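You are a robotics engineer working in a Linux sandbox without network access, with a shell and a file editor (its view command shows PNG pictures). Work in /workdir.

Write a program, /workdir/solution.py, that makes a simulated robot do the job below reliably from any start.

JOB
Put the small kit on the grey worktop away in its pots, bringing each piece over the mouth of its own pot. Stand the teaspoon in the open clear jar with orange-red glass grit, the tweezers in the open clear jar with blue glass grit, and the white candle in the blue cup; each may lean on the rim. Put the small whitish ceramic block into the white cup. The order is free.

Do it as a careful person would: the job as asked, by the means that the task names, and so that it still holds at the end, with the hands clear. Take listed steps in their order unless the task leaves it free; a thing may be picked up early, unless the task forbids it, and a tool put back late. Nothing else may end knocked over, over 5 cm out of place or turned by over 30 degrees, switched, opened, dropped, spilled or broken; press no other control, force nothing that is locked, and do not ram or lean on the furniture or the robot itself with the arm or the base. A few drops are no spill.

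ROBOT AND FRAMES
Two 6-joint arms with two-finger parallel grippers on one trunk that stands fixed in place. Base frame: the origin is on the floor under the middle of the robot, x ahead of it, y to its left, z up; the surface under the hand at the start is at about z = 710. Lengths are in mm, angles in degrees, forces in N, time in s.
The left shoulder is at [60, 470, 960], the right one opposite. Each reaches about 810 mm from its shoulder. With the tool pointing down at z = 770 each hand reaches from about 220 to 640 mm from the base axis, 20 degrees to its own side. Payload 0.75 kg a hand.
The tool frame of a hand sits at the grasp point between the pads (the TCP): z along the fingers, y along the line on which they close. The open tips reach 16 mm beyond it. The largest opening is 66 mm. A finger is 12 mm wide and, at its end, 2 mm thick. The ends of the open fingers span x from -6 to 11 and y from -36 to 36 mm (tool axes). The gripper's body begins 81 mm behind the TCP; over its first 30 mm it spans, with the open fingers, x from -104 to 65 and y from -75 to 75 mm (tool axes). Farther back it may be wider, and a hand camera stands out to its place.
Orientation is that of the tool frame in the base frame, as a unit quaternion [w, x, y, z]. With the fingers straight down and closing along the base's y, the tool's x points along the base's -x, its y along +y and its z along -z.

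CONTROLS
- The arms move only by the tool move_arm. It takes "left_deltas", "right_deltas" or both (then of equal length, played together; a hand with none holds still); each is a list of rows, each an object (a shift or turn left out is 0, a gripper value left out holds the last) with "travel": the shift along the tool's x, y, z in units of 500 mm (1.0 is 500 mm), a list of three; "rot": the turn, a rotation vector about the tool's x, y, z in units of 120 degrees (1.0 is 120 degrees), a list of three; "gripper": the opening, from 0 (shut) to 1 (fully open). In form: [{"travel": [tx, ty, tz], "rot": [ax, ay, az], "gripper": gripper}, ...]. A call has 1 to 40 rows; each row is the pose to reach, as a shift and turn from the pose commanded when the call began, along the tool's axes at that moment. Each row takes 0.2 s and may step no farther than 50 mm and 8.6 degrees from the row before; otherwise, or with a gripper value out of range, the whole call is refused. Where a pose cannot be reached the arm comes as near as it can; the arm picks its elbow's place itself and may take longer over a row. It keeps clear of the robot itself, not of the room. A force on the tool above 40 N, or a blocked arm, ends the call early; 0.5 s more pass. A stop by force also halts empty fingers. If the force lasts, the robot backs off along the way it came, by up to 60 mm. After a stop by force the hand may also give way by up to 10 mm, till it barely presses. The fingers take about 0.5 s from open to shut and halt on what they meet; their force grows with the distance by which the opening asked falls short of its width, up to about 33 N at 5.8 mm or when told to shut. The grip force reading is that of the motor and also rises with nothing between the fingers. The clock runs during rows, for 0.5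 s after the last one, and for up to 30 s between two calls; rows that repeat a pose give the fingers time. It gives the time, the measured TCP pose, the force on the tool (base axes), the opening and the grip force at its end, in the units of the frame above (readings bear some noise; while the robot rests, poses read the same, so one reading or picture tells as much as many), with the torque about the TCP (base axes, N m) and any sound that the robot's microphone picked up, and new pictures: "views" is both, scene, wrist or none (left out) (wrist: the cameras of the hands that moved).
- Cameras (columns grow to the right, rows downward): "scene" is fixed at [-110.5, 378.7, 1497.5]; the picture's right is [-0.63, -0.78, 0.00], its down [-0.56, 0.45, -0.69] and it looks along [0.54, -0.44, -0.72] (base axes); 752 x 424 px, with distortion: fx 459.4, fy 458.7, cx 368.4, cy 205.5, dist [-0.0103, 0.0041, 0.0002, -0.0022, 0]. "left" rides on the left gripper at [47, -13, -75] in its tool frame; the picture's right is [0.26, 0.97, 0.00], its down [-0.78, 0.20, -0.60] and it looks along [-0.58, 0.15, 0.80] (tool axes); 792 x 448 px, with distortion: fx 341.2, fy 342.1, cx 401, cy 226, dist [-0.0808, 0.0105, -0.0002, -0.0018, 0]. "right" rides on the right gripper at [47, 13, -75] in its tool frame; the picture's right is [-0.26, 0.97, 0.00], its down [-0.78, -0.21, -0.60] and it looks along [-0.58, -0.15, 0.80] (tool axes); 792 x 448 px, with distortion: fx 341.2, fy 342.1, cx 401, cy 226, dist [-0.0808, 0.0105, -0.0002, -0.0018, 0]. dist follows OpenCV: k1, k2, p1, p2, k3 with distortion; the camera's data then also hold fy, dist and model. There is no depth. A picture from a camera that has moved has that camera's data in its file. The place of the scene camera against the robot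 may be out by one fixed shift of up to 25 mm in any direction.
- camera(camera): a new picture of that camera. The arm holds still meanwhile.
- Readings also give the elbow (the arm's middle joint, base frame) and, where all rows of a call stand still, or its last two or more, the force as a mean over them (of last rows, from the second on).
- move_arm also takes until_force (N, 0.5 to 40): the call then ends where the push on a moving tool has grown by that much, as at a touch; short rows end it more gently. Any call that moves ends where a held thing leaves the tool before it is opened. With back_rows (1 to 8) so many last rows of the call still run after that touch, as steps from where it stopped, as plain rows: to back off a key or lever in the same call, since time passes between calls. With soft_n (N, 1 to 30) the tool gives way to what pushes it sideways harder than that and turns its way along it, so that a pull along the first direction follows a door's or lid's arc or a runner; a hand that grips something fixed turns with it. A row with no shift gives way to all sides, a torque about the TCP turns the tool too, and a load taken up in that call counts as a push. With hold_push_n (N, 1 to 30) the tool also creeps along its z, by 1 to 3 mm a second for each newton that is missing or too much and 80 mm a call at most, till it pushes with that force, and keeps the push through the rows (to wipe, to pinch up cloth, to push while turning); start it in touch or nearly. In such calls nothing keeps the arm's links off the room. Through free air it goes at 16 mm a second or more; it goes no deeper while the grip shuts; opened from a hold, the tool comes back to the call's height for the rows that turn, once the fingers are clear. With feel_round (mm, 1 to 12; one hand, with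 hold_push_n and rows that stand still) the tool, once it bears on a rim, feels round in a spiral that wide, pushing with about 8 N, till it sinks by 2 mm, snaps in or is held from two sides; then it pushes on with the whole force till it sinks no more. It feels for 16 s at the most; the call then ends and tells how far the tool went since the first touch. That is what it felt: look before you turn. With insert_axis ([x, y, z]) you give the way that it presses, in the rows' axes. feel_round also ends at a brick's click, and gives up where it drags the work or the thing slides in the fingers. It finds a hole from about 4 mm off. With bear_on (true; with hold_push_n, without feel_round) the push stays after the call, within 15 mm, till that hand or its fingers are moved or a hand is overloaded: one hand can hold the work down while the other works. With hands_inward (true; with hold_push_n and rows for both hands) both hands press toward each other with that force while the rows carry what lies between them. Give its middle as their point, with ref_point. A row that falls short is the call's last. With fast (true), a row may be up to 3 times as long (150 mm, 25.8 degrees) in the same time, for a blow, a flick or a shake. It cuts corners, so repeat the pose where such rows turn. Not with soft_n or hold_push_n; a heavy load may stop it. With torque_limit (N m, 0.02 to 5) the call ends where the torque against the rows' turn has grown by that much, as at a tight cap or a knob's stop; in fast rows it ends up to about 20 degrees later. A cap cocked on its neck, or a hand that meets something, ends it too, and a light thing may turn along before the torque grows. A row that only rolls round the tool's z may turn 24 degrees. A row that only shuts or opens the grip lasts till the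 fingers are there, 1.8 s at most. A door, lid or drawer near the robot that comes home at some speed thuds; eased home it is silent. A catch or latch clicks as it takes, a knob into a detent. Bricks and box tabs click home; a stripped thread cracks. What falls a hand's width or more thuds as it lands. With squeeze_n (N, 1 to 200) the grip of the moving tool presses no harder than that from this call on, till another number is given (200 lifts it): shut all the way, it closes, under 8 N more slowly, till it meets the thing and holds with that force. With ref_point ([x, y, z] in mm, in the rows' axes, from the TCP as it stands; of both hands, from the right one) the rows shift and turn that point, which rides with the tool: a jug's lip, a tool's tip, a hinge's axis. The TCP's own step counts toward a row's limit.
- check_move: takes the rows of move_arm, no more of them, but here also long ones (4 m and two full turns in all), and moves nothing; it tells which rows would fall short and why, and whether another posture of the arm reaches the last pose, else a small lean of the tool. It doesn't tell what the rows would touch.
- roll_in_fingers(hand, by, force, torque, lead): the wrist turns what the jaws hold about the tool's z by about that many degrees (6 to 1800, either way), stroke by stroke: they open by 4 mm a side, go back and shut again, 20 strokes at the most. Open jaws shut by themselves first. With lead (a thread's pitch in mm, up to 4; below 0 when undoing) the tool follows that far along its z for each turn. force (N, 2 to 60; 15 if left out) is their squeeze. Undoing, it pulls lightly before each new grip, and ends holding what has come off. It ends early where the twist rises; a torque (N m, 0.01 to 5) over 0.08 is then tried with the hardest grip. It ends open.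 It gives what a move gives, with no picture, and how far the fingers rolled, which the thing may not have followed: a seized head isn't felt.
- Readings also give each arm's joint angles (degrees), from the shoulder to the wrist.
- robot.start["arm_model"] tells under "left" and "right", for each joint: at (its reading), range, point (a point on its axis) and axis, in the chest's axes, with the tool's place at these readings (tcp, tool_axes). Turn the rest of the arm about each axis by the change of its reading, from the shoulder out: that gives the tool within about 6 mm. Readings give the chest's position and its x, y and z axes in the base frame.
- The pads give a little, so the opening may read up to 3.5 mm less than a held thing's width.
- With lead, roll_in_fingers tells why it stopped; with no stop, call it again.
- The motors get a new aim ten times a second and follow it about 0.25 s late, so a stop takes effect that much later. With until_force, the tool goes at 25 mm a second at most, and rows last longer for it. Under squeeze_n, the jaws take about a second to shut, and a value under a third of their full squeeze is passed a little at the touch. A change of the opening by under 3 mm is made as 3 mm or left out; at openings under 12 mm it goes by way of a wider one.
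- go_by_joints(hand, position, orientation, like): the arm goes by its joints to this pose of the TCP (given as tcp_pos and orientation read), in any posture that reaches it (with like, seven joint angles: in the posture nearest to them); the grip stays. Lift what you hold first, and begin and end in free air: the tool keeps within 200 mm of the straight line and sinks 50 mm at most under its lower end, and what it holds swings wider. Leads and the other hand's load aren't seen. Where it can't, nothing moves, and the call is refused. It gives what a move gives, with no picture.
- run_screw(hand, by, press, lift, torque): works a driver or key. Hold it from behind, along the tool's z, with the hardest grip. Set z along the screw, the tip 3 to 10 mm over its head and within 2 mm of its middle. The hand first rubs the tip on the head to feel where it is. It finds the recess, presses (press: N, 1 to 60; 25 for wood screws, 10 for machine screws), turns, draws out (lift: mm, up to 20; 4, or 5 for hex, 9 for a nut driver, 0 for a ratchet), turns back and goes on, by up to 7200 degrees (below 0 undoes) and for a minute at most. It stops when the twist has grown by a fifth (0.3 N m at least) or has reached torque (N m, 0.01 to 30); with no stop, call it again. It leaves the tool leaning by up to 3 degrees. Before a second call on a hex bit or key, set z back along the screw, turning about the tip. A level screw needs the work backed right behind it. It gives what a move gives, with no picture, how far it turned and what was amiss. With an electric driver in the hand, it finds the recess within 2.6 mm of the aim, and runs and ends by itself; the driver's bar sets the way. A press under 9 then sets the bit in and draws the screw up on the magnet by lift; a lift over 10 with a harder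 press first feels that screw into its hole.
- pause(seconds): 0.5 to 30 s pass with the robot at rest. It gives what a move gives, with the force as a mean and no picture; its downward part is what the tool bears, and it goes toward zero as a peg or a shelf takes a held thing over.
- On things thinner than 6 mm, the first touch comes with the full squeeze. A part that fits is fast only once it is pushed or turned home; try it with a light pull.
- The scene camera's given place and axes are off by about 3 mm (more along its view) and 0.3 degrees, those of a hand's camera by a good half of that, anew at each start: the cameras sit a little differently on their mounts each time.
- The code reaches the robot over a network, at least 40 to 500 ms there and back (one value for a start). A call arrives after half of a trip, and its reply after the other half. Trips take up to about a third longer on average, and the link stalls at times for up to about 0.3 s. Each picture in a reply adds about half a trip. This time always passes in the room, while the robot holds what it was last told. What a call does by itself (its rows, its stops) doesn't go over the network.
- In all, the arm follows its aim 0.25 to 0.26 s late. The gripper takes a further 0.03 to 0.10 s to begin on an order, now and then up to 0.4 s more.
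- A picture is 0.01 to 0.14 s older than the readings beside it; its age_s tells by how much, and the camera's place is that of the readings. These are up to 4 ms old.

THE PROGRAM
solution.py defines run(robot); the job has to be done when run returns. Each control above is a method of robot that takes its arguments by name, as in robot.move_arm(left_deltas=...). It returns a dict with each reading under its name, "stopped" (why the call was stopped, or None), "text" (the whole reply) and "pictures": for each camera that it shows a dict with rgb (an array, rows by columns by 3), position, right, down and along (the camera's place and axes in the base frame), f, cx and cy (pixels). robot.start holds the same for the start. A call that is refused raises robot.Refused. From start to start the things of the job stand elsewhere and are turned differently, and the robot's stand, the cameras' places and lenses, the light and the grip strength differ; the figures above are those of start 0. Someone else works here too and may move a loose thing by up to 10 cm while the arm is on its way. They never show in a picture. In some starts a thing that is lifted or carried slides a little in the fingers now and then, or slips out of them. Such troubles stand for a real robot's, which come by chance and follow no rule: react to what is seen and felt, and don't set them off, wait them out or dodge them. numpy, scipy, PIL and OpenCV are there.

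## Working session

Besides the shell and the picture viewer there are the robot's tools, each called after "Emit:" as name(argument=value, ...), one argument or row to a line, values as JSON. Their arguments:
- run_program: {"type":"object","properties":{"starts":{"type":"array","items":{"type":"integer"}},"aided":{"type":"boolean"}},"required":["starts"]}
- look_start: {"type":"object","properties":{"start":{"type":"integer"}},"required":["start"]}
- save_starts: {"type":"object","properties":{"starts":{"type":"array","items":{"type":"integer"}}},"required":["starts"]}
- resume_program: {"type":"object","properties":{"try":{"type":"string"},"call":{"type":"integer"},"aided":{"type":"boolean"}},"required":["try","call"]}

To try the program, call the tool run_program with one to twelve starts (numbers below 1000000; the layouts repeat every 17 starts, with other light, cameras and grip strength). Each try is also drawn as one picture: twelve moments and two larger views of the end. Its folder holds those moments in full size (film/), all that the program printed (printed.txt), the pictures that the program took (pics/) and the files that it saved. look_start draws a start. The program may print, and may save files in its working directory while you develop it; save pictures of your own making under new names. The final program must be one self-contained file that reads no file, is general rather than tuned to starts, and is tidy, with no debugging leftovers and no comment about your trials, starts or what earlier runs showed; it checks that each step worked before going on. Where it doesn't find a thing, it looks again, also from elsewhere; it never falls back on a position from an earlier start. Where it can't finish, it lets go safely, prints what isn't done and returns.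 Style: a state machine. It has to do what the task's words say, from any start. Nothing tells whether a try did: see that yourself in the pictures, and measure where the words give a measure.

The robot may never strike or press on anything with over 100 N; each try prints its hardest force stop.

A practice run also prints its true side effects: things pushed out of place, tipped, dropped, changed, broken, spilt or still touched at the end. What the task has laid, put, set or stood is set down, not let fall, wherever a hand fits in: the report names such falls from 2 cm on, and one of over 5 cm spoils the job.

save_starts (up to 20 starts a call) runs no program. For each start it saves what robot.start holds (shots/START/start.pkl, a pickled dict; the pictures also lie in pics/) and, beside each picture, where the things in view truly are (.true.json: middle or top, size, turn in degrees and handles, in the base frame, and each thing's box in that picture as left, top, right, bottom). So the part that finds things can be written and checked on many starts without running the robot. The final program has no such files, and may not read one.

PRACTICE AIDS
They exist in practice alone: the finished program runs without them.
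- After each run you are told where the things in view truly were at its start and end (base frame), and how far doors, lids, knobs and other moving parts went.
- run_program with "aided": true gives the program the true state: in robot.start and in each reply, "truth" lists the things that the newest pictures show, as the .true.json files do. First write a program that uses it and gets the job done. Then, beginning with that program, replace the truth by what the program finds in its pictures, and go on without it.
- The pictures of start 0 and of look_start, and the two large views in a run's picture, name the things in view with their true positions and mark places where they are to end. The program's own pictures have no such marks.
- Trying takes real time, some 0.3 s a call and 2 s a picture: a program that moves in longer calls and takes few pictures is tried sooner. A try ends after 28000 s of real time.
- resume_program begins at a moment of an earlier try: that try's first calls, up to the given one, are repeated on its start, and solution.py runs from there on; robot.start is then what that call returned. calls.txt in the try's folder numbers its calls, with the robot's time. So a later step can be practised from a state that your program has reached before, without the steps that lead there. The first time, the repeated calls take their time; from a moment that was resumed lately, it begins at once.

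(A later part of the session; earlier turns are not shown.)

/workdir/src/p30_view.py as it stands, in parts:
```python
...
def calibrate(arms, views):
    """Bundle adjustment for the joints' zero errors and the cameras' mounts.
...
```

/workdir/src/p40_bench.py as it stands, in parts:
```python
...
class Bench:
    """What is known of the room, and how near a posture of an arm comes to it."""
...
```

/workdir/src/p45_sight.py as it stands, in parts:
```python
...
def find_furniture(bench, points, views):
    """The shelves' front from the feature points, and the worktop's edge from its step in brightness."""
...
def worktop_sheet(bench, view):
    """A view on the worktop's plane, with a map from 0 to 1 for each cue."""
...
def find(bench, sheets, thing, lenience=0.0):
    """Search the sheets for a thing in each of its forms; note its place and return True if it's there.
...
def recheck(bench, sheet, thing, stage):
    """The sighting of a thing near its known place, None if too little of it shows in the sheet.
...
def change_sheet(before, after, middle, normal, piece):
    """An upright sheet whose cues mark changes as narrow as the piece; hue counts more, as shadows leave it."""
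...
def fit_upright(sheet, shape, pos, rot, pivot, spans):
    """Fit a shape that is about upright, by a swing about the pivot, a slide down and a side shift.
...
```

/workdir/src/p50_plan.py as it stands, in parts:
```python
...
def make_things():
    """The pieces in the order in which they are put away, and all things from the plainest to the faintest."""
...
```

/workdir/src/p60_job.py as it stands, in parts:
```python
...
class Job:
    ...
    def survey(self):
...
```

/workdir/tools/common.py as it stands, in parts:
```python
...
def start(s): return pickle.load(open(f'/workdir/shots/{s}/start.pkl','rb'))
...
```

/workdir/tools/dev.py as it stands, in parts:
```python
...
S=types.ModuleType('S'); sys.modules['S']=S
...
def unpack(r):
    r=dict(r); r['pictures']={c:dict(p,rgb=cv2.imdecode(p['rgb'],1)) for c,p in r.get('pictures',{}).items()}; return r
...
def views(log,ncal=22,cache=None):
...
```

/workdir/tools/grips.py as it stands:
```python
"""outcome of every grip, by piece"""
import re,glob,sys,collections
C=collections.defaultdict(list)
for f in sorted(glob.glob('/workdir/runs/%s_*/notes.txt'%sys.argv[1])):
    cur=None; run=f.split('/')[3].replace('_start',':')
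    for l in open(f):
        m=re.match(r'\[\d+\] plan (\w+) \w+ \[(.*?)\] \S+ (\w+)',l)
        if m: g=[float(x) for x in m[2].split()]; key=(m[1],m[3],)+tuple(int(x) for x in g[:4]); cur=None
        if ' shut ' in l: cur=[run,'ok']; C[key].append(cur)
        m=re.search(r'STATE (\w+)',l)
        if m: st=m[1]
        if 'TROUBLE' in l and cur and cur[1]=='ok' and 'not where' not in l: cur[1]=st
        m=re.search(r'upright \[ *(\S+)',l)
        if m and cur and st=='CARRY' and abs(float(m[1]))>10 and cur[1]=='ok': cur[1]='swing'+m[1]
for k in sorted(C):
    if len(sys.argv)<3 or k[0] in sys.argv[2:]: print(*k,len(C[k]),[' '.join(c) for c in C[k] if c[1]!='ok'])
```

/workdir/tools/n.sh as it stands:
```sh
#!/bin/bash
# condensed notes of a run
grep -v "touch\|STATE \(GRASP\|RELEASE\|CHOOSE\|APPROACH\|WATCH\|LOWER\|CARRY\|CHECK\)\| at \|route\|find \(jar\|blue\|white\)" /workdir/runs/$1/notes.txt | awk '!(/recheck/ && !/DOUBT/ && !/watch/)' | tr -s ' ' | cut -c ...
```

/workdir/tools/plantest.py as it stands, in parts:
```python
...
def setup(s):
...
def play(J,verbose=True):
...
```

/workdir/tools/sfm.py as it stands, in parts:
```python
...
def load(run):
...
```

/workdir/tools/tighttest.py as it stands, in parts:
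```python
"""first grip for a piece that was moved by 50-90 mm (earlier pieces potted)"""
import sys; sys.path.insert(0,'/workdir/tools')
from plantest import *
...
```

Emit:
run_program(
  starts=[87,104,121,138,18,23,26,27],
  aided=true,
)

```text
start 87: the program ran to its end; ended at 605 s after 418 calls; force stops 0; side effects: none; picture: runs/017_start87/film.png
truly, at the start (base frame, mm): teaspoon middle [356.0, -175.0, 717.0], turned -152.0 degrees; jar use orange top [524.0, -43.0, 714.0], turned 26.0 degrees; tweezers middle [435.0, 112.0, 711.0], turned 86.0 degrees; jar use blue top [498.0, 83.0, 714.0], turned 166.0 degrees; spare candle middle [353.0, 280.0, 719.0], turned -90.0 degrees; cup top [489.0, 192.0, 714.0], turned 88.0 degrees; tall kiln post middle [344.0, -278.0, 735.0], turned 170.0 degrees; mixing cup middle [533.0, -292.0, 738.0], turned 11.0 degrees; frit jar middle [524.0, -43.0, 767.0], turned 26.0 degrees; jar lid middle [698.0, -197.0, 1012.0], turned -96.0 degrees; frit jar middle [498.0, 83.0, 767.0], turned 166.0 degrees; powder stock jar middle [698.0, -197.0, 960.0], turned -96.0 degrees; jar lid middle [705.0, -110.0, 1012.0], turned -82.0 degrees; powder stock jar middle [705.0, -110.0, 960.0], turned -82.0 degrees; jar lid middle [694.0, -271.0, 1012.0], turned -89.0 degrees; powder stock jar middle [694.0, -271.0, 960.0], turned -89.0 degrees
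truly, at the end (base frame, mm): teaspoon middle [537.0, -42.0, 786.0], turned 175.0 degrees; jar use orange top [524.0, -43.0, 714.0], turned 26.0 degrees; tweezers middle [508.0, 95.0, 792.0], turned -128.0 degrees; jar use blue top [498.0, 83.0, 714.0], turned 166.0 degrees; spare candle middle [491.0, 192.0, 781.0], turned 88.0 degrees; cup top [491.0, 190.0, 714.0], turned 89.0 degrees; tall kiln post middle [533.0, -290.0, 739.0], turned -121.0 degrees; mixing cup middle [534.0, -292.0, 738.0], turned 11.0 degrees; jar lid middle [693.0, -343.0, 1012.0], turned -86.0 degrees; powder stock jar middle [701.0, -309.0, 1137.0], turned -105.0 degrees; jar lid middle [701.0, 347.0, 1117.0], turned -89.0 degrees; powder stock jar middle [704.0, -383.0, 1137.0], turned -108.0 degrees; frit stock jar middle [701.0, 347.0, 1065.0], turned -89.0 degrees; jar lid middle [699.0, 260.0, 1117.0], turned -84.0 degrees; jar lid middle [694.0, -271.0, 1012.0], turned -89.0 degrees; jar lid middle [700.0, 434.0, 1117.0], turned -91.0 degrees
truly, parts that move: tweezers arm turns from 0 (shut) to 4 (open) degrees: -0 at the start, -0 to 2.2 on the way, -0 at the end
nudge: the tweezers slipped out of the left hand

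start 104: the program ran to its end; ended at 557 s after 392 calls; force stops 0; side effects: none; picture: runs/017_start104/film.png
truly, at the start (base frame, mm): teaspoon middle [356.0, -175.0, 717.0], turned -152.0 degrees; jar use orange top [524.0, -43.0, 714.0], turned 26.0 degrees; tweezers middle [435.0, 112.0, 711.0], turned 86.0 degrees; jar use blue top [498.0, 83.0, 714.0], turned 166.0 degrees; spare candle middle [353.0, 280.0, 719.0], turned -90.0 degrees; cup top [489.0, 192.0, 714.0], turned 88.0 degrees; tall kiln post middle [344.0, -278.0, 735.0], turned 170.0 degrees; mixing cup middle [533.0, -292.0, 738.0], turned 11.0 degrees; frit jar middle [498.0, 83.0, 767.0], turned 166.0 degrees; mixing cup middle [489.0, 192.0, 738.0], turned 88.0 degrees; tweezers arm middle [436.0, 125.0, 715.0], turned to -0.0 degrees (shut 0.0, open 4.0); frit jar middle [524.0, -43.0, 767.0], turned 26.0 degrees; jar lid middle [700.0, 189.0, 968.0], turned -109.0 degrees; frit stock jar middle [700.0, 189.0, 916.0], turned -109.0 degrees; jar lid middle [704.0, 109.0, 968.0], turned -94.0 degrees; frit stock jar middle [693.0, 104.0, 1065.0], turned -104.0 degrees
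truly, at the end (base frame, mm): teaspoon middle [538.0, -43.0, 790.0], turned 177.0 degrees; jar use orange top [524.0, -43.0, 714.0], turned 26.0 degrees; tweezers middle [487.0, 89.0, 796.0], turned 164.0 degrees; jar use blue top [498.0, 83.0, 714.0], turned 166.0 degrees; spare candle middle [492.0, 192.0, 781.0], turned 85.0 degrees; cup top [491.0, 191.0, 714.0], turned 88.0 degrees; tall kiln post middle [536.0, -292.0, 739.0], turned -120.0 degrees; mixing cup middle [535.0, -291.0, 738.0], turned 11.0 degrees; jar lid middle [693.0, -343.0, 1012.0], turned -86.0 degrees; powder stock jar middle [701.0, -309.0, 1137.0], turned -105.0 degrees; powder stock jar middle [704.0, -383.0, 1137.0], turned -108.0 degrees; jar lid middle [694.0, -271.0, 1012.0], turned -89.0 degrees; jar lid middle [701.0, -309.0, 1189.0], turned -105.0 degrees; jar lid middle [704.0, -383.0, 1189.0], turned -108.0 degrees; powder stock jar middle [704.0, -234.0, 1137.0], turned -85.0 degrees; powder stock jar middle [693.0, -343.0, 960.0], turned -86.0 degrees
truly, parts that move: tweezers arm turns from 0 (shut) to 4 (open) degrees: -0 at the start, -0 to 1.3 on the way, -0 at the end
approach: the candle is not where it was

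start 121: the program ran to its end; ended at 792 s after 428 calls; force stops 0; side effects: none; picture: runs/017_start121/film.png
truly, at the start (base frame, mm): teaspoon middle [356.0, -175.0, 717.0], turned -152.0 degrees; jar use orange top [524.0, -43.0, 714.0], turned 26.0 degrees; tweezers middle [435.0, 112.0, 711.0], turned 86.0 degrees; jar use blue top [498.0, 83.0, 714.0], turned 166.0 degrees; spare candle middle [353.0, 280.0, 719.0], turned -90.0 degrees; cup top [489.0, 192.0, 714.0], turned 88.0 degrees; tall kiln post middle [344.0, -278.0, 735.0], turned 170.0 degrees; mixing cup middle [533.0, -292.0, 738.0], turned 11.0 degrees; frit jar middle [524.0, -43.0, 767.0], turned 26.0 degrees; frit jar middle [498.0, 83.0, 767.0], turned 166.0 degrees; tweezers arm middle [436.0, 125.0, 715.0], turned to -0.0 degrees (shut 0.0, open 4.0); frit stock jar middle [693.0, 104.0, 1065.0], turned -104.0 degrees; mixing cup middle [489.0, 192.0, 738.0], turned 88.0 degrees; jar lid middle [698.0, -197.0, 1012.0], turned -96.0 degrees; frit stock jar middle [704.0, 179.0, 1065.0], turned -82.0 degrees; powder stock jar middle [698.0, -197.0, 960.0], turned -96.0 degrees
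truly, at the end (base frame, mm): teaspoon middle [533.0, -36.0, 786.0], turned -154.0 degrees; jar use orange top [524.0, -43.0, 714.0], turned 26.0 degrees; tweezers middle [447.0, 192.0, 711.0], turned 91.0 degrees; jar use blue top [498.0, 83.0, 714.0], turned 166.0 degrees; spare candle middle [491.0, 192.0, 781.0], turned 97.0 degrees; cup top [491.0, 191.0, 714.0], turned 88.0 degrees; tall kiln post middle [530.0, -291.0, 739.0], turned -122.0 degrees; mixing cup middle [534.0, -292.0, 738.0], turned 11.0 degrees; powder stock jar middle [701.0, -309.0, 1137.0], turned -105.0 degrees; jar lid middle [693.0, -343.0, 1012.0], turned -86.0 degrees; powder stock jar middle [704.0, -383.0, 1137.0], turned -108.0 degrees; frit stock jar middle [701.0, 347.0, 1065.0], turned -89.0 degrees; jar lid middle [701.0, -309.0, 1189.0], turned -105.0 degrees; frit stock jar middle [700.0, 361.0, 1213.0], turned -103.0 degrees; frit stock jar middle [699.0, 260.0, 1065.0], turned -84.0 degrees; frit stock jar middle [700.0, 274.0, 1213.0], turned -88.0 degrees
truly, parts that move: tweezers arm turns from 0 (shut) to 4 (open) degrees: -0 at the start, -0 to -0 on the way, -0 at the end
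grasp: the fingers shut to 0 mm on the tweezers
approach: the candle is not where it was
Not done: the tweezers is not in the jar with blue grit.

start 138: the program ran to its end; ended at 713 s after 444 calls; force stops 0; side effects: none; picture: runs/017_start138/film.png
truly, at the start (base frame, mm): teaspoon middle [356.0, -175.0, 717.0], turned -152.0 degrees; jar use orange top [524.0, -43.0, 714.0], turned 26.0 degrees; tweezers middle [435.0, 112.0, 711.0], turned 86.0 degrees; jar use blue top [498.0, 83.0, 714.0], turned 166.0 degrees; spare candle middle [353.0, 280.0, 719.0], turned -90.0 degrees; cup top [489.0, 192.0, 714.0], turned 88.0 degrees; tall kiln post middle [344.0, -278.0, 735.0], turned 170.0 degrees; mixing cup middle [533.0, -292.0, 738.0], turned 11.0 degrees; frit jar middle [498.0, 83.0, 767.0], turned 166.0 degrees; tweezers arm middle [436.0, 125.0, 715.0], turned to -0.0 degrees (shut 0.0, open 4.0); frit stock jar middle [693.0, 104.0, 1065.0], turned -104.0 degrees; mixing cup middle [489.0, 192.0, 738.0], turned 88.0 degrees; frit jar middle [524.0, -43.0, 767.0], turned 26.0 degrees; frit stock jar middle [704.0, 179.0, 1065.0], turned -82.0 degrees; jar lid middle [704.0, 109.0, 968.0], turned -94.0 degrees; jar lid middle [705.0, -110.0, 1012.0], turned -82.0 degrees
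truly, at the end (base frame, mm): teaspoon middle [536.0, -40.0, 786.0], turned -172.0 degrees; jar use orange top [524.0, -43.0, 714.0], turned 26.0 degrees; tweezers middle [489.0, 93.0, 795.0], turned 140.0 degrees; jar use blue top [498.0, 83.0, 714.0], turned 166.0 degrees; spare candle middle [493.0, 193.0, 781.0], turned 84.0 degrees; cup top [491.0, 191.0, 714.0], turned 88.0 degrees; tall kiln post middle [531.0, -294.0, 739.0], turned 89.0 degrees; mixing cup middle [534.0, -292.0, 738.0], turned 11.0 degrees; powder stock jar middle [701.0, -309.0, 1137.0], turned -105.0 degrees; powder stock jar middle [704.0, -383.0, 1137.0], turned -108.0 degrees; frit stock jar middle [699.0, 260.0, 1065.0], turned -84.0 degrees; powder stock jar middle [704.0, -234.0, 1137.0], turned -85.0 degrees; frit stock jar middle [700.0, 274.0, 1213.0], turned -88.0 degrees; powder stock jar middle [693.0, -343.0, 960.0], turned -86.0 degrees; powder stock jar middle [704.0, -463.0, 1137.0], turned -111.0 degrees; tweezers arm middle [485.0, 97.0, 807.0], turned to -0.0 degrees (shut 0.0, open 4.0)
truly, parts that move: tweezers arm turns from 0 (shut) to 4 (open) degrees: -0 at the start, -0 to 0.8 on the way, -0 at the end
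approach: the block is not where it was
approach: the candle is not where it was

start 18: the program ran to its end; ended at 676 s after 433 calls; force stops 0; side effects: none; picture: runs/017_start18/film.png
truly, at the start (base frame, mm): teaspoon middle [352.0, -229.0, 717.0], turned -101.0 degrees; jar use orange top [478.0, -43.0, 714.0], turned 106.0 degrees; tweezers middle [477.0, 353.0, 711.0], turned 81.0 degrees; jar use blue top [462.0, 92.0, 714.0], turned 93.0 degrees; spare candle middle [353.0, 280.0, 719.0], turned -90.0 degrees; cup top [512.0, 207.0, 714.0], turned 129.0 degrees; tall kiln post middle [515.0, -339.0, 735.0], turned -6.0 degrees; mixing cup middle [490.0, -208.0, 738.0], turned 45.0 degrees; frit jar middle [462.0, 92.0, 767.0], turned 93.0 degrees; frit jar middle [478.0, -43.0, 767.0], turned 106.0 degrees; mixing cup middle [512.0, 207.0, 738.0], turned 129.0 degrees; frit stock jar middle [704.0, 179.0, 1065.0], turned -82.0 degrees; jar lid middle [698.0, -197.0, 1012.0], turned -96.0 degrees; jar lid middle [700.0, 189.0, 968.0], turned -109.0 degrees; powder stock jar middle [705.0, -155.0, 1137.0], turned -98.0 degrees; jar lid middle [704.0, 109.0, 968.0], turned -94.0 degrees
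truly, at the end (base frame, mm): teaspoon middle [488.0, -51.0, 785.0], turned 128.0 degrees; jar use orange top [478.0, -43.0, 714.0], turned 106.0 degrees; tweezers middle [464.0, 104.0, 794.0], turned 72.0 degrees; jar use blue top [462.0, 92.0, 714.0], turned 93.0 degrees; spare candle middle [516.0, 207.0, 781.0], turned 33.0 degrees; tall kiln post middle [493.0, -210.0, 744.0], turned 55.0 degrees; mixing cup middle [494.0, -209.0, 738.0], turned 49.0 degrees; frit stock jar middle [701.0, 347.0, 1065.0], turned -89.0 degrees; jar lid middle [693.0, -343.0, 1012.0], turned -86.0 degrees; powder stock jar middle [701.0, -309.0, 1137.0], turned -105.0 degrees; tweezers arm middle [466.0, 111.0, 806.0], turned to -0.0 degrees (shut 0.0, open 4.0); powder stock jar middle [704.0, -383.0, 1137.0], turned -108.0 degrees; frit stock jar middle [699.0, 260.0, 1065.0], turned -84.0 degrees; frit stock jar middle [700.0, 434.0, 1065.0], turned -91.0 degrees; frit stock jar middle [700.0, 274.0, 1213.0], turned -88.0 degrees; powder stock jar middle [704.0, -234.0, 1137.0], turned -85.0 degrees
truly, parts that move: tweezers arm turns from 0 (shut) to 4 (open) degrees: -0 at the start, -0 to -0 on the way, -0 at the end
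lift: the right arm stopped: stopped in row 12 (right hand): the held thing left the tool; the commanded pose is now the measured one
approach: the candle is not where it was
Not confirmed: the block was not seen in the white cup.

start 23: the program did not end by itself; ended at 125 s after 98 calls; force stops 0; side effects: none; picture: runs/017_start23/film.png
truly, at the start (base frame, mm): teaspoon middle [318.0, -85.0, 717.0], turned 14.0 degrees; jar use orange top [456.0, 11.0, 714.0], turned -70.0 degrees; tweezers middle [306.0, 232.0, 711.0], turned 65.0 degrees; jar use blue top [442.0, 115.0, 714.0], turned -170.0 degrees; spare candle middle [303.0, 330.0, 719.0], turned -90.0 degrees; cup top [445.0, 333.0, 714.0], turned 24.0 degrees; tall kiln post middle [434.0, -307.0, 735.0], turned -126.0 degrees; mixing cup middle [454.0, -110.0, 738.0], turned 111.0 degrees; jar lid middle [651.0, 318.0, 968.0], turned -98.0 degrees; jar lid middle [650.0, 239.0, 968.0], turned -109.0 degrees; frit stock jar middle [649.0, 310.0, 1065.0], turned -84.0 degrees; frit stock jar middle [651.0, 318.0, 916.0], turned -98.0 degrees; frit stock jar middle [650.0, 239.0, 916.0], turned -109.0 degrees; frit stock jar middle [654.0, 229.0, 1065.0], turned -82.0 degrees; jar lid middle [655.0, 404.0, 968.0], turned -104.0 degrees; frit stock jar middle [651.0, 397.0, 1065.0], turned -89.0 degrees
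truly, at the end (base frame, mm): teaspoon middle [318.0, -85.0, 717.0], turned 14.0 degrees; jar use orange top [456.0, 11.0, 714.0], turned -70.0 degrees; tweezers middle [306.0, 232.0, 711.0], turned 65.0 degrees; jar use blue top [442.0, 115.0, 714.0], turned -170.0 degrees; spare candle middle [303.0, 330.0, 719.0], turned -90.0 degrees; tall kiln post middle [434.0, -307.0, 735.0], turned -126.0 degrees; mixing cup middle [454.0, -110.0, 738.0], turned 111.0 degrees; jar lid middle [649.0, 310.0, 1117.0], turned -84.0 degrees; frit stock jar middle [649.0, 310.0, 1065.0], turned -84.0 degrees; jar lid middle [651.0, 397.0, 1117.0], turned -89.0 degrees; frit stock jar middle [651.0, 397.0, 1065.0], turned -89.0 degrees; frit stock jar middle [650.0, 325.0, 1213.0], turned -88.0 degrees; frit stock jar middle [654.0, 229.0, 1065.0], turned -82.0 degrees; powder stock jar middle [643.0, -293.0, 960.0], turned -86.0 degrees; jar lid middle [650.0, 239.0, 968.0], turned -109.0 degrees; mixing cup middle [445.0, 333.0, 738.0], turned 24.0 degrees
truly, parts that move: tweezers arm turns from 0 (shut) to 4 (open) degrees: -0 at the start, -0 to -0 on the way, -0 at the end

start 26: the program ran to its end; ended at 799 s after 519 calls; force stops 0; side effects: none; picture: runs/017_start26/film.png
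truly, at the start (base frame, mm): teaspoon middle [262.0, -55.0, 717.0], turned -98.0 degrees; jar use orange top [448.0, -32.0, 714.0], turned -114.0 degrees; tweezers middle [298.0, 212.0, 711.0], turned 120.0 degrees; jar use blue top [412.0, 121.0, 714.0], turned -2.0 degrees; spare candle middle [303.0, 330.0, 719.0], turned -90.0 degrees; cup top [448.0, 351.0, 714.0], turned -63.0 degrees; tall kiln post middle [358.0, -333.0, 735.0], turned -25.0 degrees; mixing cup middle [384.0, -189.0, 738.0], turned -49.0 degrees; jar lid middle [650.0, 239.0, 968.0], turned -109.0 degrees; frit stock jar middle [643.0, 154.0, 1065.0], turned -104.0 degrees; jar lid middle [654.0, 159.0, 968.0], turned -94.0 degrees; frit jar middle [412.0, 121.0, 767.0], turned -2.0 degrees; frit stock jar middle [650.0, 239.0, 916.0], turned -109.0 degrees; jar lid middle [651.0, 318.0, 968.0], turned -98.0 degrees; frit stock jar middle [654.0, 159.0, 916.0], turned -94.0 degrees; frit stock jar middle [651.0, 318.0, 916.0], turned -98.0 degrees
truly, at the end (base frame, mm): teaspoon middle [436.0, -30.0, 786.0], turned -7.0 degrees; jar use orange top [448.0, -32.0, 714.0], turned -114.0 degrees; tweezers middle [427.0, 128.0, 792.0], turned -139.0 degrees; jar use blue top [412.0, 121.0, 714.0], turned -2.0 degrees; spare candle middle [451.0, 348.0, 781.0], turned 116.0 degrees; cup top [449.0, 350.0, 714.0], turned -63.0 degrees; tall kiln post middle [389.0, -188.0, 739.0], turned -10.0 degrees; mixing cup middle [385.0, -188.0, 738.0], turned -49.0 degrees; powder stock jar middle [643.0, -293.0, 960.0], turned -86.0 degrees; mixing cup middle [449.0, 350.0, 738.0], turned -63.0 degrees; tweezers arm middle [421.0, 124.0, 781.0], turned to -0.0 degrees (shut 0.0, open 4.0);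 frit jar middle [412.0, 121.0, 767.0], turned -2.0 degrees; powder stock jar middle [647.0, -515.0, 1315.0], turned -102.0 degrees; frit stock jar middle [651.0, 493.0, 916.0], turned -101.0 degrees
truly, parts that move: tweezers arm turns from 0 (shut) to 4 (open) degrees: -0 at the start, -0 to -0 on the way, -0 at the end
lift: the left arm stopped: stopped in row 10 (left hand): the held thing left the tool; the commanded pose is now the measured one
approach: the tweezers is not where it was
approach: the blue cup is not where it was
approach: the blue cup is not where it was

start 27: the program ran to its end; ended at 646 s after 414 calls; force stops 0; side effects: none; picture: runs/017_start27/film.png
truly, at the start (base frame, mm): teaspoon middle [275.0, 42.0, 717.0], turned -77.0 degrees; jar use orange top [457.0, -34.0, 714.0], turned -164.0 degrees; tweezers middle [344.0, 175.0, 711.0], turned -102.0 degrees; jar use blue top [445.0, 93.0, 714.0], turned -127.0 degrees; spare candle middle [303.0, 330.0, 719.0], turned -90.0 degrees; cup top [462.0, 325.0, 714.0], turned -95.0 degrees; tall kiln post middle [482.0, -223.0, 735.0], turned -39.0 degrees; mixing cup middle [352.0, -156.0, 738.0], turned -135.0 degrees; frit jar middle [457.0, -34.0, 767.0], turned -164.0 degrees; frit stock jar middle [654.0, 229.0, 1065.0], turned -82.0 degrees; frit stock jar middle [649.0, 310.0, 1065.0], turned -84.0 degrees; jar lid middle [654.0, 229.0, 1117.0], turned -82.0 degrees; jar lid middle [649.0, 310.0, 1117.0], turned -84.0 degrees; frit stock jar middle [643.0, 154.0, 1065.0], turned -104.0 degrees; jar lid middle [648.0, -147.0, 1012.0], turned -96.0 degrees; frit jar middle [445.0, 93.0, 767.0], turned -127.0 degrees
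truly, at the end (base frame, mm): teaspoon middle [441.0, -32.0, 785.0], turned -3.0 degrees; jar use orange top [457.0, -34.0, 714.0], turned -164.0 degrees; tweezers middle [437.0, 82.0, 791.0], turned 52.0 degrees; jar use blue top [445.0, 93.0, 714.0], turned -127.0 degrees; spare candle middle [463.0, 323.0, 781.0], turned 112.0 degrees; tall kiln post middle [357.0, -155.0, 739.0], turned -31.0 degrees; mixing cup middle [354.0, -155.0, 738.0], turned -135.0 degrees; jar lid middle [649.0, 310.0, 1117.0], turned -84.0 degrees; frit stock jar middle [649.0, 310.0, 1065.0], turned -84.0 degrees; jar lid middle [651.0, 397.0, 1117.0], turned -89.0 degrees; frit stock jar middle [651.0, 397.0, 1065.0], turned -89.0 degrees; frit stock jar middle [650.0, 325.0, 1213.0], turned -88.0 degrees; frit stock jar middle [650.0, 411.0, 1213.0], turned -103.0 degrees; jar lid middle [654.0, 229.0, 1117.0], turned -82.0 degrees; jar lid middle [651.0, 318.0, 968.0], turned -98.0 degrees; frit stock jar middle [654.0, 229.0, 1065.0], turned -82.0 degrees
truly, parts that move: tweezers arm turns from 0 (shut) to 4 (open) degrees: -0 at the start, -0 to -0 on the way, -0 at the end
approach: the white cup is not where it was
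```

```bash
cd /workdir; ls -la runs/017_start23 | head -20; cat runs/017_start23/printed.txt | head -20 | cut -c1-300; tail -3 runs/017_start23/calls.txt | cut -c1-300; ls runs/017_start23/pics | wc -l; ls -la --time-style=full-iso runs/017_start{18,23,26}/film.png; free -m; cat /sys/fs/cgroup/memory.max 2>/dev/null; df -h /workdir /tmp | cut -c1-100; dmesg 2>/dev/null | tail -5 | cut -c1-200
```

```text
total 1312
drwxr-xr-x  4 agent agent    4096 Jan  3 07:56 .
drwxr-xr-x 60 agent agent    4096 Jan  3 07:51 ..
-rw-r--r--  1 agent agent    2118 Jan  1  1970 calls.txt
drwxr-xr-x  2 agent agent    4096 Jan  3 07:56 film
-rw-r--r--  1 agent agent 1231895 Jan  1  1970 film.png
drwxr-xr-x  2 agent agent    4096 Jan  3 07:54 pics
-rw-r--r--  1 agent agent       0 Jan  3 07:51 printed.txt
-rw-r--r--  1 agent agent   88542 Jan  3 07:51 solution.py
96 122.6 s go_by_joints
97 123.4 s move_arm
98 124.8 s go_by_joints
70
-rw-r--r-- 1 agent agent 1417508 1970-01-01 00:00:00.000000000 +0000 runs/017_start18/film.png
-rw-r--r-- 1 agent agent 1231895 1970-01-01 00:00:00.000000000 +0000 runs/017_start23/film.png
-rw-r--r-- 1 agent agent 1275213 1970-01-01 00:00:00.000000000 +0000 runs/017_start26/film.png
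               total        used        free      shared  buff/cache   available
Mem:            3984         341        3227          13         641        3643
Swap:              0           0           0
Filesystem      Size  Used Avail Use% Mounted on
/dev/vda        252G  3.9G   78G   5% /
/dev/vda        252G  3.9G   78G   5% /
```

```bash
cd /workdir && cat src/p30_view.py; tools/n.sh 017_start121 | grep -v "unmoved\|watch" | sed -n 10,50p | cut -c1-130
```

```text
# ------------------------------------------------------------------ pictures

class View:
    """A picture from a hand's camera, with the camera's calibrated pose."""

    def __init__(self, arm, picture):
        self.arm, self.reading, self.opening = arm, arm.reading, arm.opening
        self.partner_reading, self.partner_opening = arm.partner.reading, arm.partner.opening
        self.rgb = np.ascontiguousarray(picture["rgb"])
        self.focal = np.array([picture["f"], picture.get("fy", picture["f"])])
        self.centre = np.array([picture["cx"], picture["cy"]])
        self.dist = np.array(picture.get("dist", np.zeros(5)), float)
        pos, rot = arm.pose_at(arm.reading)
        axes = np.array([picture["right"], picture["down"], picture["along"]]).T
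        self.tool_pos = (np.array(picture["position"]) + arm.shift - pos) @ rot
        self.tool_rot = rot.T @ Rotation.from_matrix(axes).as_matrix()
        self.pos, self.rot = self.pose_for(arm.zero, arm.mount, arm.shift)
        self.mask_robot()

    def mask_robot(self):
        """Mark as not free what the hand's own fingers and the other arm cover."""
        self.free = np.ones(self.rgb.shape[:2], np.uint8)
        for part in finger_parts(self.opening):
            self.blot((part - self.tool_pos) @ self.tool_rot - self.arm.mount[3:])
        partner = self.arm.partner
        for part in arm_parts(partner, self.partner_reading + partner.zero, self.partner_opening):
            self.blot((part - self.pos) @ self.rot)

    def blot(self, local):
        local = local[local[:, 2] > 0]
        if len(local):
            hull = cv2.convexHull(np.round(self.pixels(local)).astype(np.int32))
            cv2.fillConvexPoly(self.free, hull, 0)
            cv2.polylines(self.free, [hull], True, 0, 14)

    def pose_for(self, zero, mount, shift):
        """The camera's pose, given the errors of the joints' zeros, its mount and the shoulder."""
        pos, rot = self.arm.pose_at(self.reading + zero)
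        return (pos + shift - self.arm.shift + rot @ (self.tool_pos + self.tool_rot @ mount[3:]),
                rot @ self.tool_rot @ turn_matrix(mount[:3]))

    def pixels(self, local):
        """Where points given in the camera's frame fall in the picture."""
        xy = local[..., :2] / np.maximum(local[..., 2:], 1e-3)
        xy = xy / np.maximum(norm(xy) / 3, 1)[..., None]
        x, y = xy[..., 0], xy[..., 1]
        k1, k2, p1, p2, k3 = self.dist
        r2 = x * x + y * y
        gain = 1 + r2 * (k1 + r2 * (k2 + r2 * k3))
        bent = np.stack([x * gain + 2 * p1 * x * y + p2 * (r2 + 2 * x * x),
                         y * gain + p1 * (r2 + 2 * y * y) + 2 * p2 * x * y], -1)
        return bent * self.focal + self.centre

    def project(self, points):
        return self.pixels((points - self.pos) @ self.rot)

    def normalised(self, pixels):
        """Undistorted image coordinates of pixels, as points one unit before the camera."""
        flat = ((np.asarray(pixels, float) - self.centre) / self.focal).reshape(-1, 1, 2)
        xy = cv2.undistortPoints(flat, np.eye(3), self.dist).reshape(-1, 2)
        return np.c_[xy, np.ones(len(xy))]


# ------------------------------------------------------------------ self-calibration

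def feature_tracks(views):
    """Features that show in three or more views, as lists of (view index, image coordinates)."""
    sift, matcher = cv2.SIFT_create(1500, contrastThreshold=0.02), cv2.BFMatcher()
    spots, descriptors = [], []
    for view in views:
        keys, found = sift.detectAndCompute(cv2.cvtColor(view.rgb, cv2.COLOR_RGB2GRAY), view.free)
        spots.append(view.normalised([np.subtract(k.pt, 0.25) for k in keys]) if keys else [])
        descriptors.append(found)
    parent = {}

    def root(node):
        while parent.setdefault(node, node) != node:
            node = parent[node]
        return node

    for i, j in itertools.combinations(range(len(views)), 2):
        if min(len(spots[i]), len(spots[j])) < 12:
            continue
        pairs = np.array([(a.queryIdx, a.trainIdx)
                          for a, b in matcher.knnMatch(descriptors[i], descriptors[j], k=2)
                          if a.distance < 0.72 * b.distance], int).reshape(-1, 2)
        rays_i = unit(spots[i][pairs[:, 0]] @ views[i].rot.T)
        rays_j = unit(spots[j][pairs[:, 1]] @ views[j].rot.T)
        depths = np.arange(120.0, 900.0, 20.0)[:, None, None]
        miss = norm(unit(views[i].pos + depths * rays_i - views[j].pos) - rays_j)
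        pairs = pairs[miss.min(0) < 0.2]
        if len(pairs) < 10:
            continue
        _, agree = cv2.findEssentialMat(spots[i][pairs[:, 0], :2], spots[j][pairs[:, 1], :2], np.eye(3),
                                        cv2.RANSAC, 0.999, 1.0 / views[i].focal[0])
        if agree is not None and agree.sum() >= 10:
            for a, b in pairs[agree.ravel() > 0]:
                parent[root((i, a))] = root((j, b))
    groups = {}
    for node in list(parent):
        groups.setdefault(root(node), []).append(node)
    return [[(i, spots[i][k]) for i, k in group] for group in groups.values()
            if len({i for i, _ in group}) == len(group) >= 3]


def calibrate(arms, views):
    """Bundle adjustment for the joints' zero errors and the cameras' mounts.

    Sets them in the arms, corrects the views' poses and returns the well-seen feature points.
    """
    tracks = feature_tracks(views)
    if len(tracks) < 40:
        raise Trouble("too few features to calibrate the arms")
    seen_in = np.array([i for track in tracks for i, _ in track])
    point_of = np.array([k for k, track in enumerate(tracks) for _ in track])
    spots = np.array([spot for track in tracks for _, spot in track])
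    of_arm = [0.6, 0.6, 0.6, 2.5, 2.5, 2.5] + [0.2, 0.2, 0.2, 1.5, 1.5, 4.0] + [6.0, 6.0, 2.0]
    of_view = [0.1, 0.1, 0.1, 0.5, 0.5, 0.5]
    spread = np.array(of_arm * len(arms) + of_view * len(views))
    own = np.array([np.r_[15 * arms.index(view.arm) + np.arange(15), 15 * len(arms) + 6 * i + np.arange(6)]
                    for i, view in enumerate(views)])

    def poses(values):
        both = [view.pose_for(v[:6], v[6:12] + v[15:], v[12:15]) for view, v in zip(views, values)]
        return np.array([b[0] for b in both]), np.array([b[1] for b in both])

    def errors(pose, points):
        local = np.einsum("ni,nij->nj", points[point_of] - pose[0][seen_in], pose[1][seen_in])
        return (local[:, :2] / np.maximum(local[:, 2:], 20) - spots[:, :2]) * views[0].focal[0]

    def summed(index, terms, size):
        total = np.zeros((size,) + terms.shape[1:])
        np.add.at(total, index, terms)
        return total

    params = np.zeros(len(spread))
    pos, rot = poses(params[own])
    rays = unit(np.einsum("nij,nj->ni", rot[seen_in], spots))
    points = summed(point_of, pos[seen_in] + 400 * rays, len(tracks)) / np.bincount(point_of)[:, None]
    for step in range(30):
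        pose = poses(params[own])
        error = errors(pose, points)
        weight = 1 / (1 + norm(error) ** 2 / max(0.7, 40 * 0.75 ** step) ** 2) / 0.5 ** 2
        by_own = np.stack([errors(poses(params[own] + d), points) - error for d in 1e-3 * np.eye(21)], 2) * 1e3
        by_point = np.stack([errors(pose, points + d) - error for d in 1e-2 * np.eye(3)], 2) * 1e2
        by_param = np.zeros((len(error), 2, len(params)))
        np.put_along_axis(by_param, own[seen_in][:, None, :].repeat(2, 1), by_own, 2)
        weighted = by_param * weight[:, None, None]
        point_t = np.swapaxes(by_point, 1, 2) * weight[:, None, None]
        point_inverse = np.linalg.inv(summed(point_of, point_t @ by_point, len(tracks)) + 1e-4 * np.eye(3))
        point_pull = summed(point_of, point_t @ error[:, :, None], len(tracks))
        link = summed(point_of, point_t @ by_param, len(tracks))
        flat_link = link.reshape(-1, len(params)).T
        normal = (weighted.reshape(-1, len(params)).T @ by_param.reshape(-1, len(params))
                  - flat_link @ (point_inverse @ link).reshape(-1, len(params)) + np.diag(spread ** -2))
        pull = (weighted.reshape(-1, len(params)).T @ error.ravel() + params / spread ** 2
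                - flat_link @ (point_inverse @ point_pull).ravel())
        change = -np.linalg.solve(normal, pull)
        params += change
        points -= np.clip(point_inverse @ (point_pull + link @ change[:, None]), -60, 60)[:, :, 0]

    pose = poses(params[own])
    good = norm(errors(pose, points)) < 1.5
    for k, arm in enumerate(arms):
        if sum(good[seen_in == i].sum() >= 10 for i, view in enumerate(views) if view.arm is arm) < 5:
            raise Trouble(f"too few good views to calibrate the {arm.name} arm")
    for k, arm in enumerate(arms):
        arm.set_errors(params[15 * k:15 * k + 15])
    for view, pos, rot in zip(views, *pose):
        view.pos, view.rot = pos, rot
        view.mask_robot()
    return points[np.bincount(point_of, good) >= 3]


[131] down [-1.1 -1.2 -2.4] TRUE [530.0, -291.0, 739.0] yaw -122.0 tilt 0 z [714.0, 764.0]
[139] check 0.87 TRUE [530.0, -291.0, 739.0] yaw -122.0 tilt 0 z [714.0, 764.0]
[139] plan tweezers left [ 0. 42. 0. -20. 0. 26. 10.6] -5.36 True
[158] shut 0.00 [ 1.6 -0.5 -1.8] [ 5.1 -5.7 -1.8]
[158] TROUBLE the fingers shut to 0 mm on the tweezers
[158] STATE RECOVER tweezers
[161] STATE SEARCH tweezers
[193] find candle 0 [348.2 278.4 -0.2] [0.6 9.5 5.9]
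[193] lost block 0.00
[193] find tweezers 0 [441.9 190.6 91.4] [-1. 6.7 7.7]
[193] find teaspoon 0 [ 350.3 -177.2 208.8] [0.1 7.8 6.4]
[193] plan teaspoon right [ 0. 125. 15. 0. 1. 28. 2.] 12.21 False
[208] shut 8.20 [ 1.6 1.3 -1. ] [2.8 2.6 0. ]
[208] STATE LIFT teaspoon
[210] placing 14.19 [ 56.5 32. 88.1 -98.8 45.2 -62.3]
[220] upright [-1.8 0.7 1. ] 0.81 0.78
[220] hold 8.20 [ 0.6 0.5 141.5] TRUE [524.0, -41.0, 920.0] yaw 64.0 tilt 90 z [851.0, 990.0]
[237] down [-0.4 2.5 -6. ] TRUE [523.0, -39.0, 784.0] yaw 92.0 tilt 90 z [714.0, 854.0]
[245] upright [19.2 0. 13.4] 0.36 1.00
[245] check 0.36 TRUE [533.0, -36.0, 786.0] yaw -151.0 tilt 80 z [716.0, 857.0]
[245] plan candle left [ 0. 85. 25. 12. 1. 38. 1.8] 19.92 False
[252] recheck candle 32 [0.3 1.4 0. ] 0.91 0.78 0.06 DOUBT
[252] TROUBLE the candle is not where it was
[252] STATE RECOVER candle
[255] STATE SEARCH candle
[287] find candle 0 [348.2 278.2 359.9] [0.4 9.4 5.9]
[287] lost block 0.00
[287] find tweezers 0 [441.8 190.7 91.4] [-1.1 6.7 7.7]
[287] lost teaspoon 0.00
[287] plan candle left [ 0. 85. 25. 12. 1. 38. 1.8] 19.93 False
[294] recheck candle 32 [0. 0.7 0. ] 0.96 0.77 0.07 DOUBT
[304] shut 16.20 [ 0.1 -2.3 -0.3] [-1.1 0.7 -0.6]
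[304] STATE LIFT candle
[305] placing 22.04 [ 50.5 24.8 118.1 -106.3 46.8 -39.7]
[313] upright [0.5 3.4 0.1] 0.80 0.79
[313] hold 16.20 [ 0.1 -0.1 82.8] TRUE [488.0, 194.0, 860.0] yaw 97.0 tilt 0 z [793.0, 927.0]
[329] down [ 1.6 -1.9 -2. ] TRUE [490.0, 192.0, 781.0] yaw 97.0 tilt 1 z [714.0, 848.0]
[338] upright [ 0. -4.9 3.2] 0.54 1.00
[338] check 0.54 TRUE [491.0, 192.0, 781.0] yaw 97.0 tilt 0 z [714.0, 848.0]
[338] STATE SEARCH 
[368] lost candle 0.00
```

```bash
cd /workdir
cat > tools/memtest.py <<'EOF'
import sys; sys.path.insert(0,'/workdir/tools')
from plantest import *
import tracemalloc,resource,functools
P={};TM={}
def spy(name):
    f=getattr(S,name)
    def g(*a,**k):
        tracemalloc.reset_peak(); c=tracemalloc.get_traced_memory()[0]; t=time.process_time()
        r=f(*a,**k); n,p=tracemalloc.get_traced_memory(); P[name]=max(P.get(name,(0,0)),((p-c)>>20,(n-c)>>20)); TM[name]=max(TM.get(name,0),time.process_time()-t); return r
    setattr(S,name,g)
for n in 'calibrate find_furniture worktop_sheet find recheck plan_pick plan_shift plan_nudge plan_lay plan_watch route fit_upright'.split(): spy(n)
rss=lambda:resource.getrusage(0).ru_maxrss>>10
print('base',rss())
if not os.path.exists('/tmp/survey.pkl'): pickle.dump(pickle.load(open('/workdir/runs/017_start26/log.pkl','rb'))[:100],open('/tmp/survey.pkl','wb')); sys.exit()
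log=[(n,k,unpack(r)) for n,k,r in pickle.load(open('/tmp/survey.pkl','rb'))]
arms,g=views(log); V=list(g); print('views',len(V),rss()); tracemalloc.start()
pts=S.calibrate(arms,V); print('cal',rss(),[a.zero.round(3).tolist() for a in arms])
pieces,things=S.make_things(); b=S.Bench(arms,things); W=V[-12:]; S.find_furniture(b,pts,W)
sh=[S.worktop_sheet(b,v) for v in W]; print('sheets',rss(),tracemalloc.get_traced_memory()[0]>>20)
for t in things: S.find(b,sh,t); print(t.pos[:2].round(2).tolist(),end=' ')
for t in things:
    for s in sh[:2]:
        try: S.recheck(b,s,t,0)
        except S.Moved: pass
p=pieces[1]; s=S.change_sheet(W[0],W[0],p.pos+100*S.UP,np.array([0,1.,0]),p); S.fit_upright(s,p.shape,p.pos+100*S.UP,np.eye(3),p.pos,(70,48,4))
print('find',rss()); del sh
play(setup(9)); print('plan',rss())
for k in P: print(k,P[k],round(TM[k],1))
EOF
export OMP_NUM_THREADS=1; python3 tools/memtest.py; python3 tools/memtest.py 2>&1 | cut -c1-250 | tail -22
```

```text
base 77
base 78
views 34 136
cal 230 [[0.125, 0.181, 0.038, -0.626, -3.587, -1.505], [-0.154, -0.003, 0.056, 0.921, -3.346, -0.956]]
sheets 336 156
[460.06, -31.11] [423.83, 122.17] [457.53, 353.2] [397.44, -189.77] [313.91, 329.94] [370.06, -331.76] [307.35, 211.42] [274.53, -56.31] find 602
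plan 602
calibrate (31, 11) 45.8
find_furniture (11, 0) 0.1
worktop_sheet (27, 12) 0.2
find (261, 0) 26.4
recheck (43, 0) 0.4
fit_upright (43, 0) 0.5
plan_pick (14, 0) 0.6
route (91, 0) 4.9
plan_watch (130, 0) 1.6
plan_shift (207, 0) 1.7
plan_nudge (61, 0) 1.3
plan_lay (39, 0) 1.7
```

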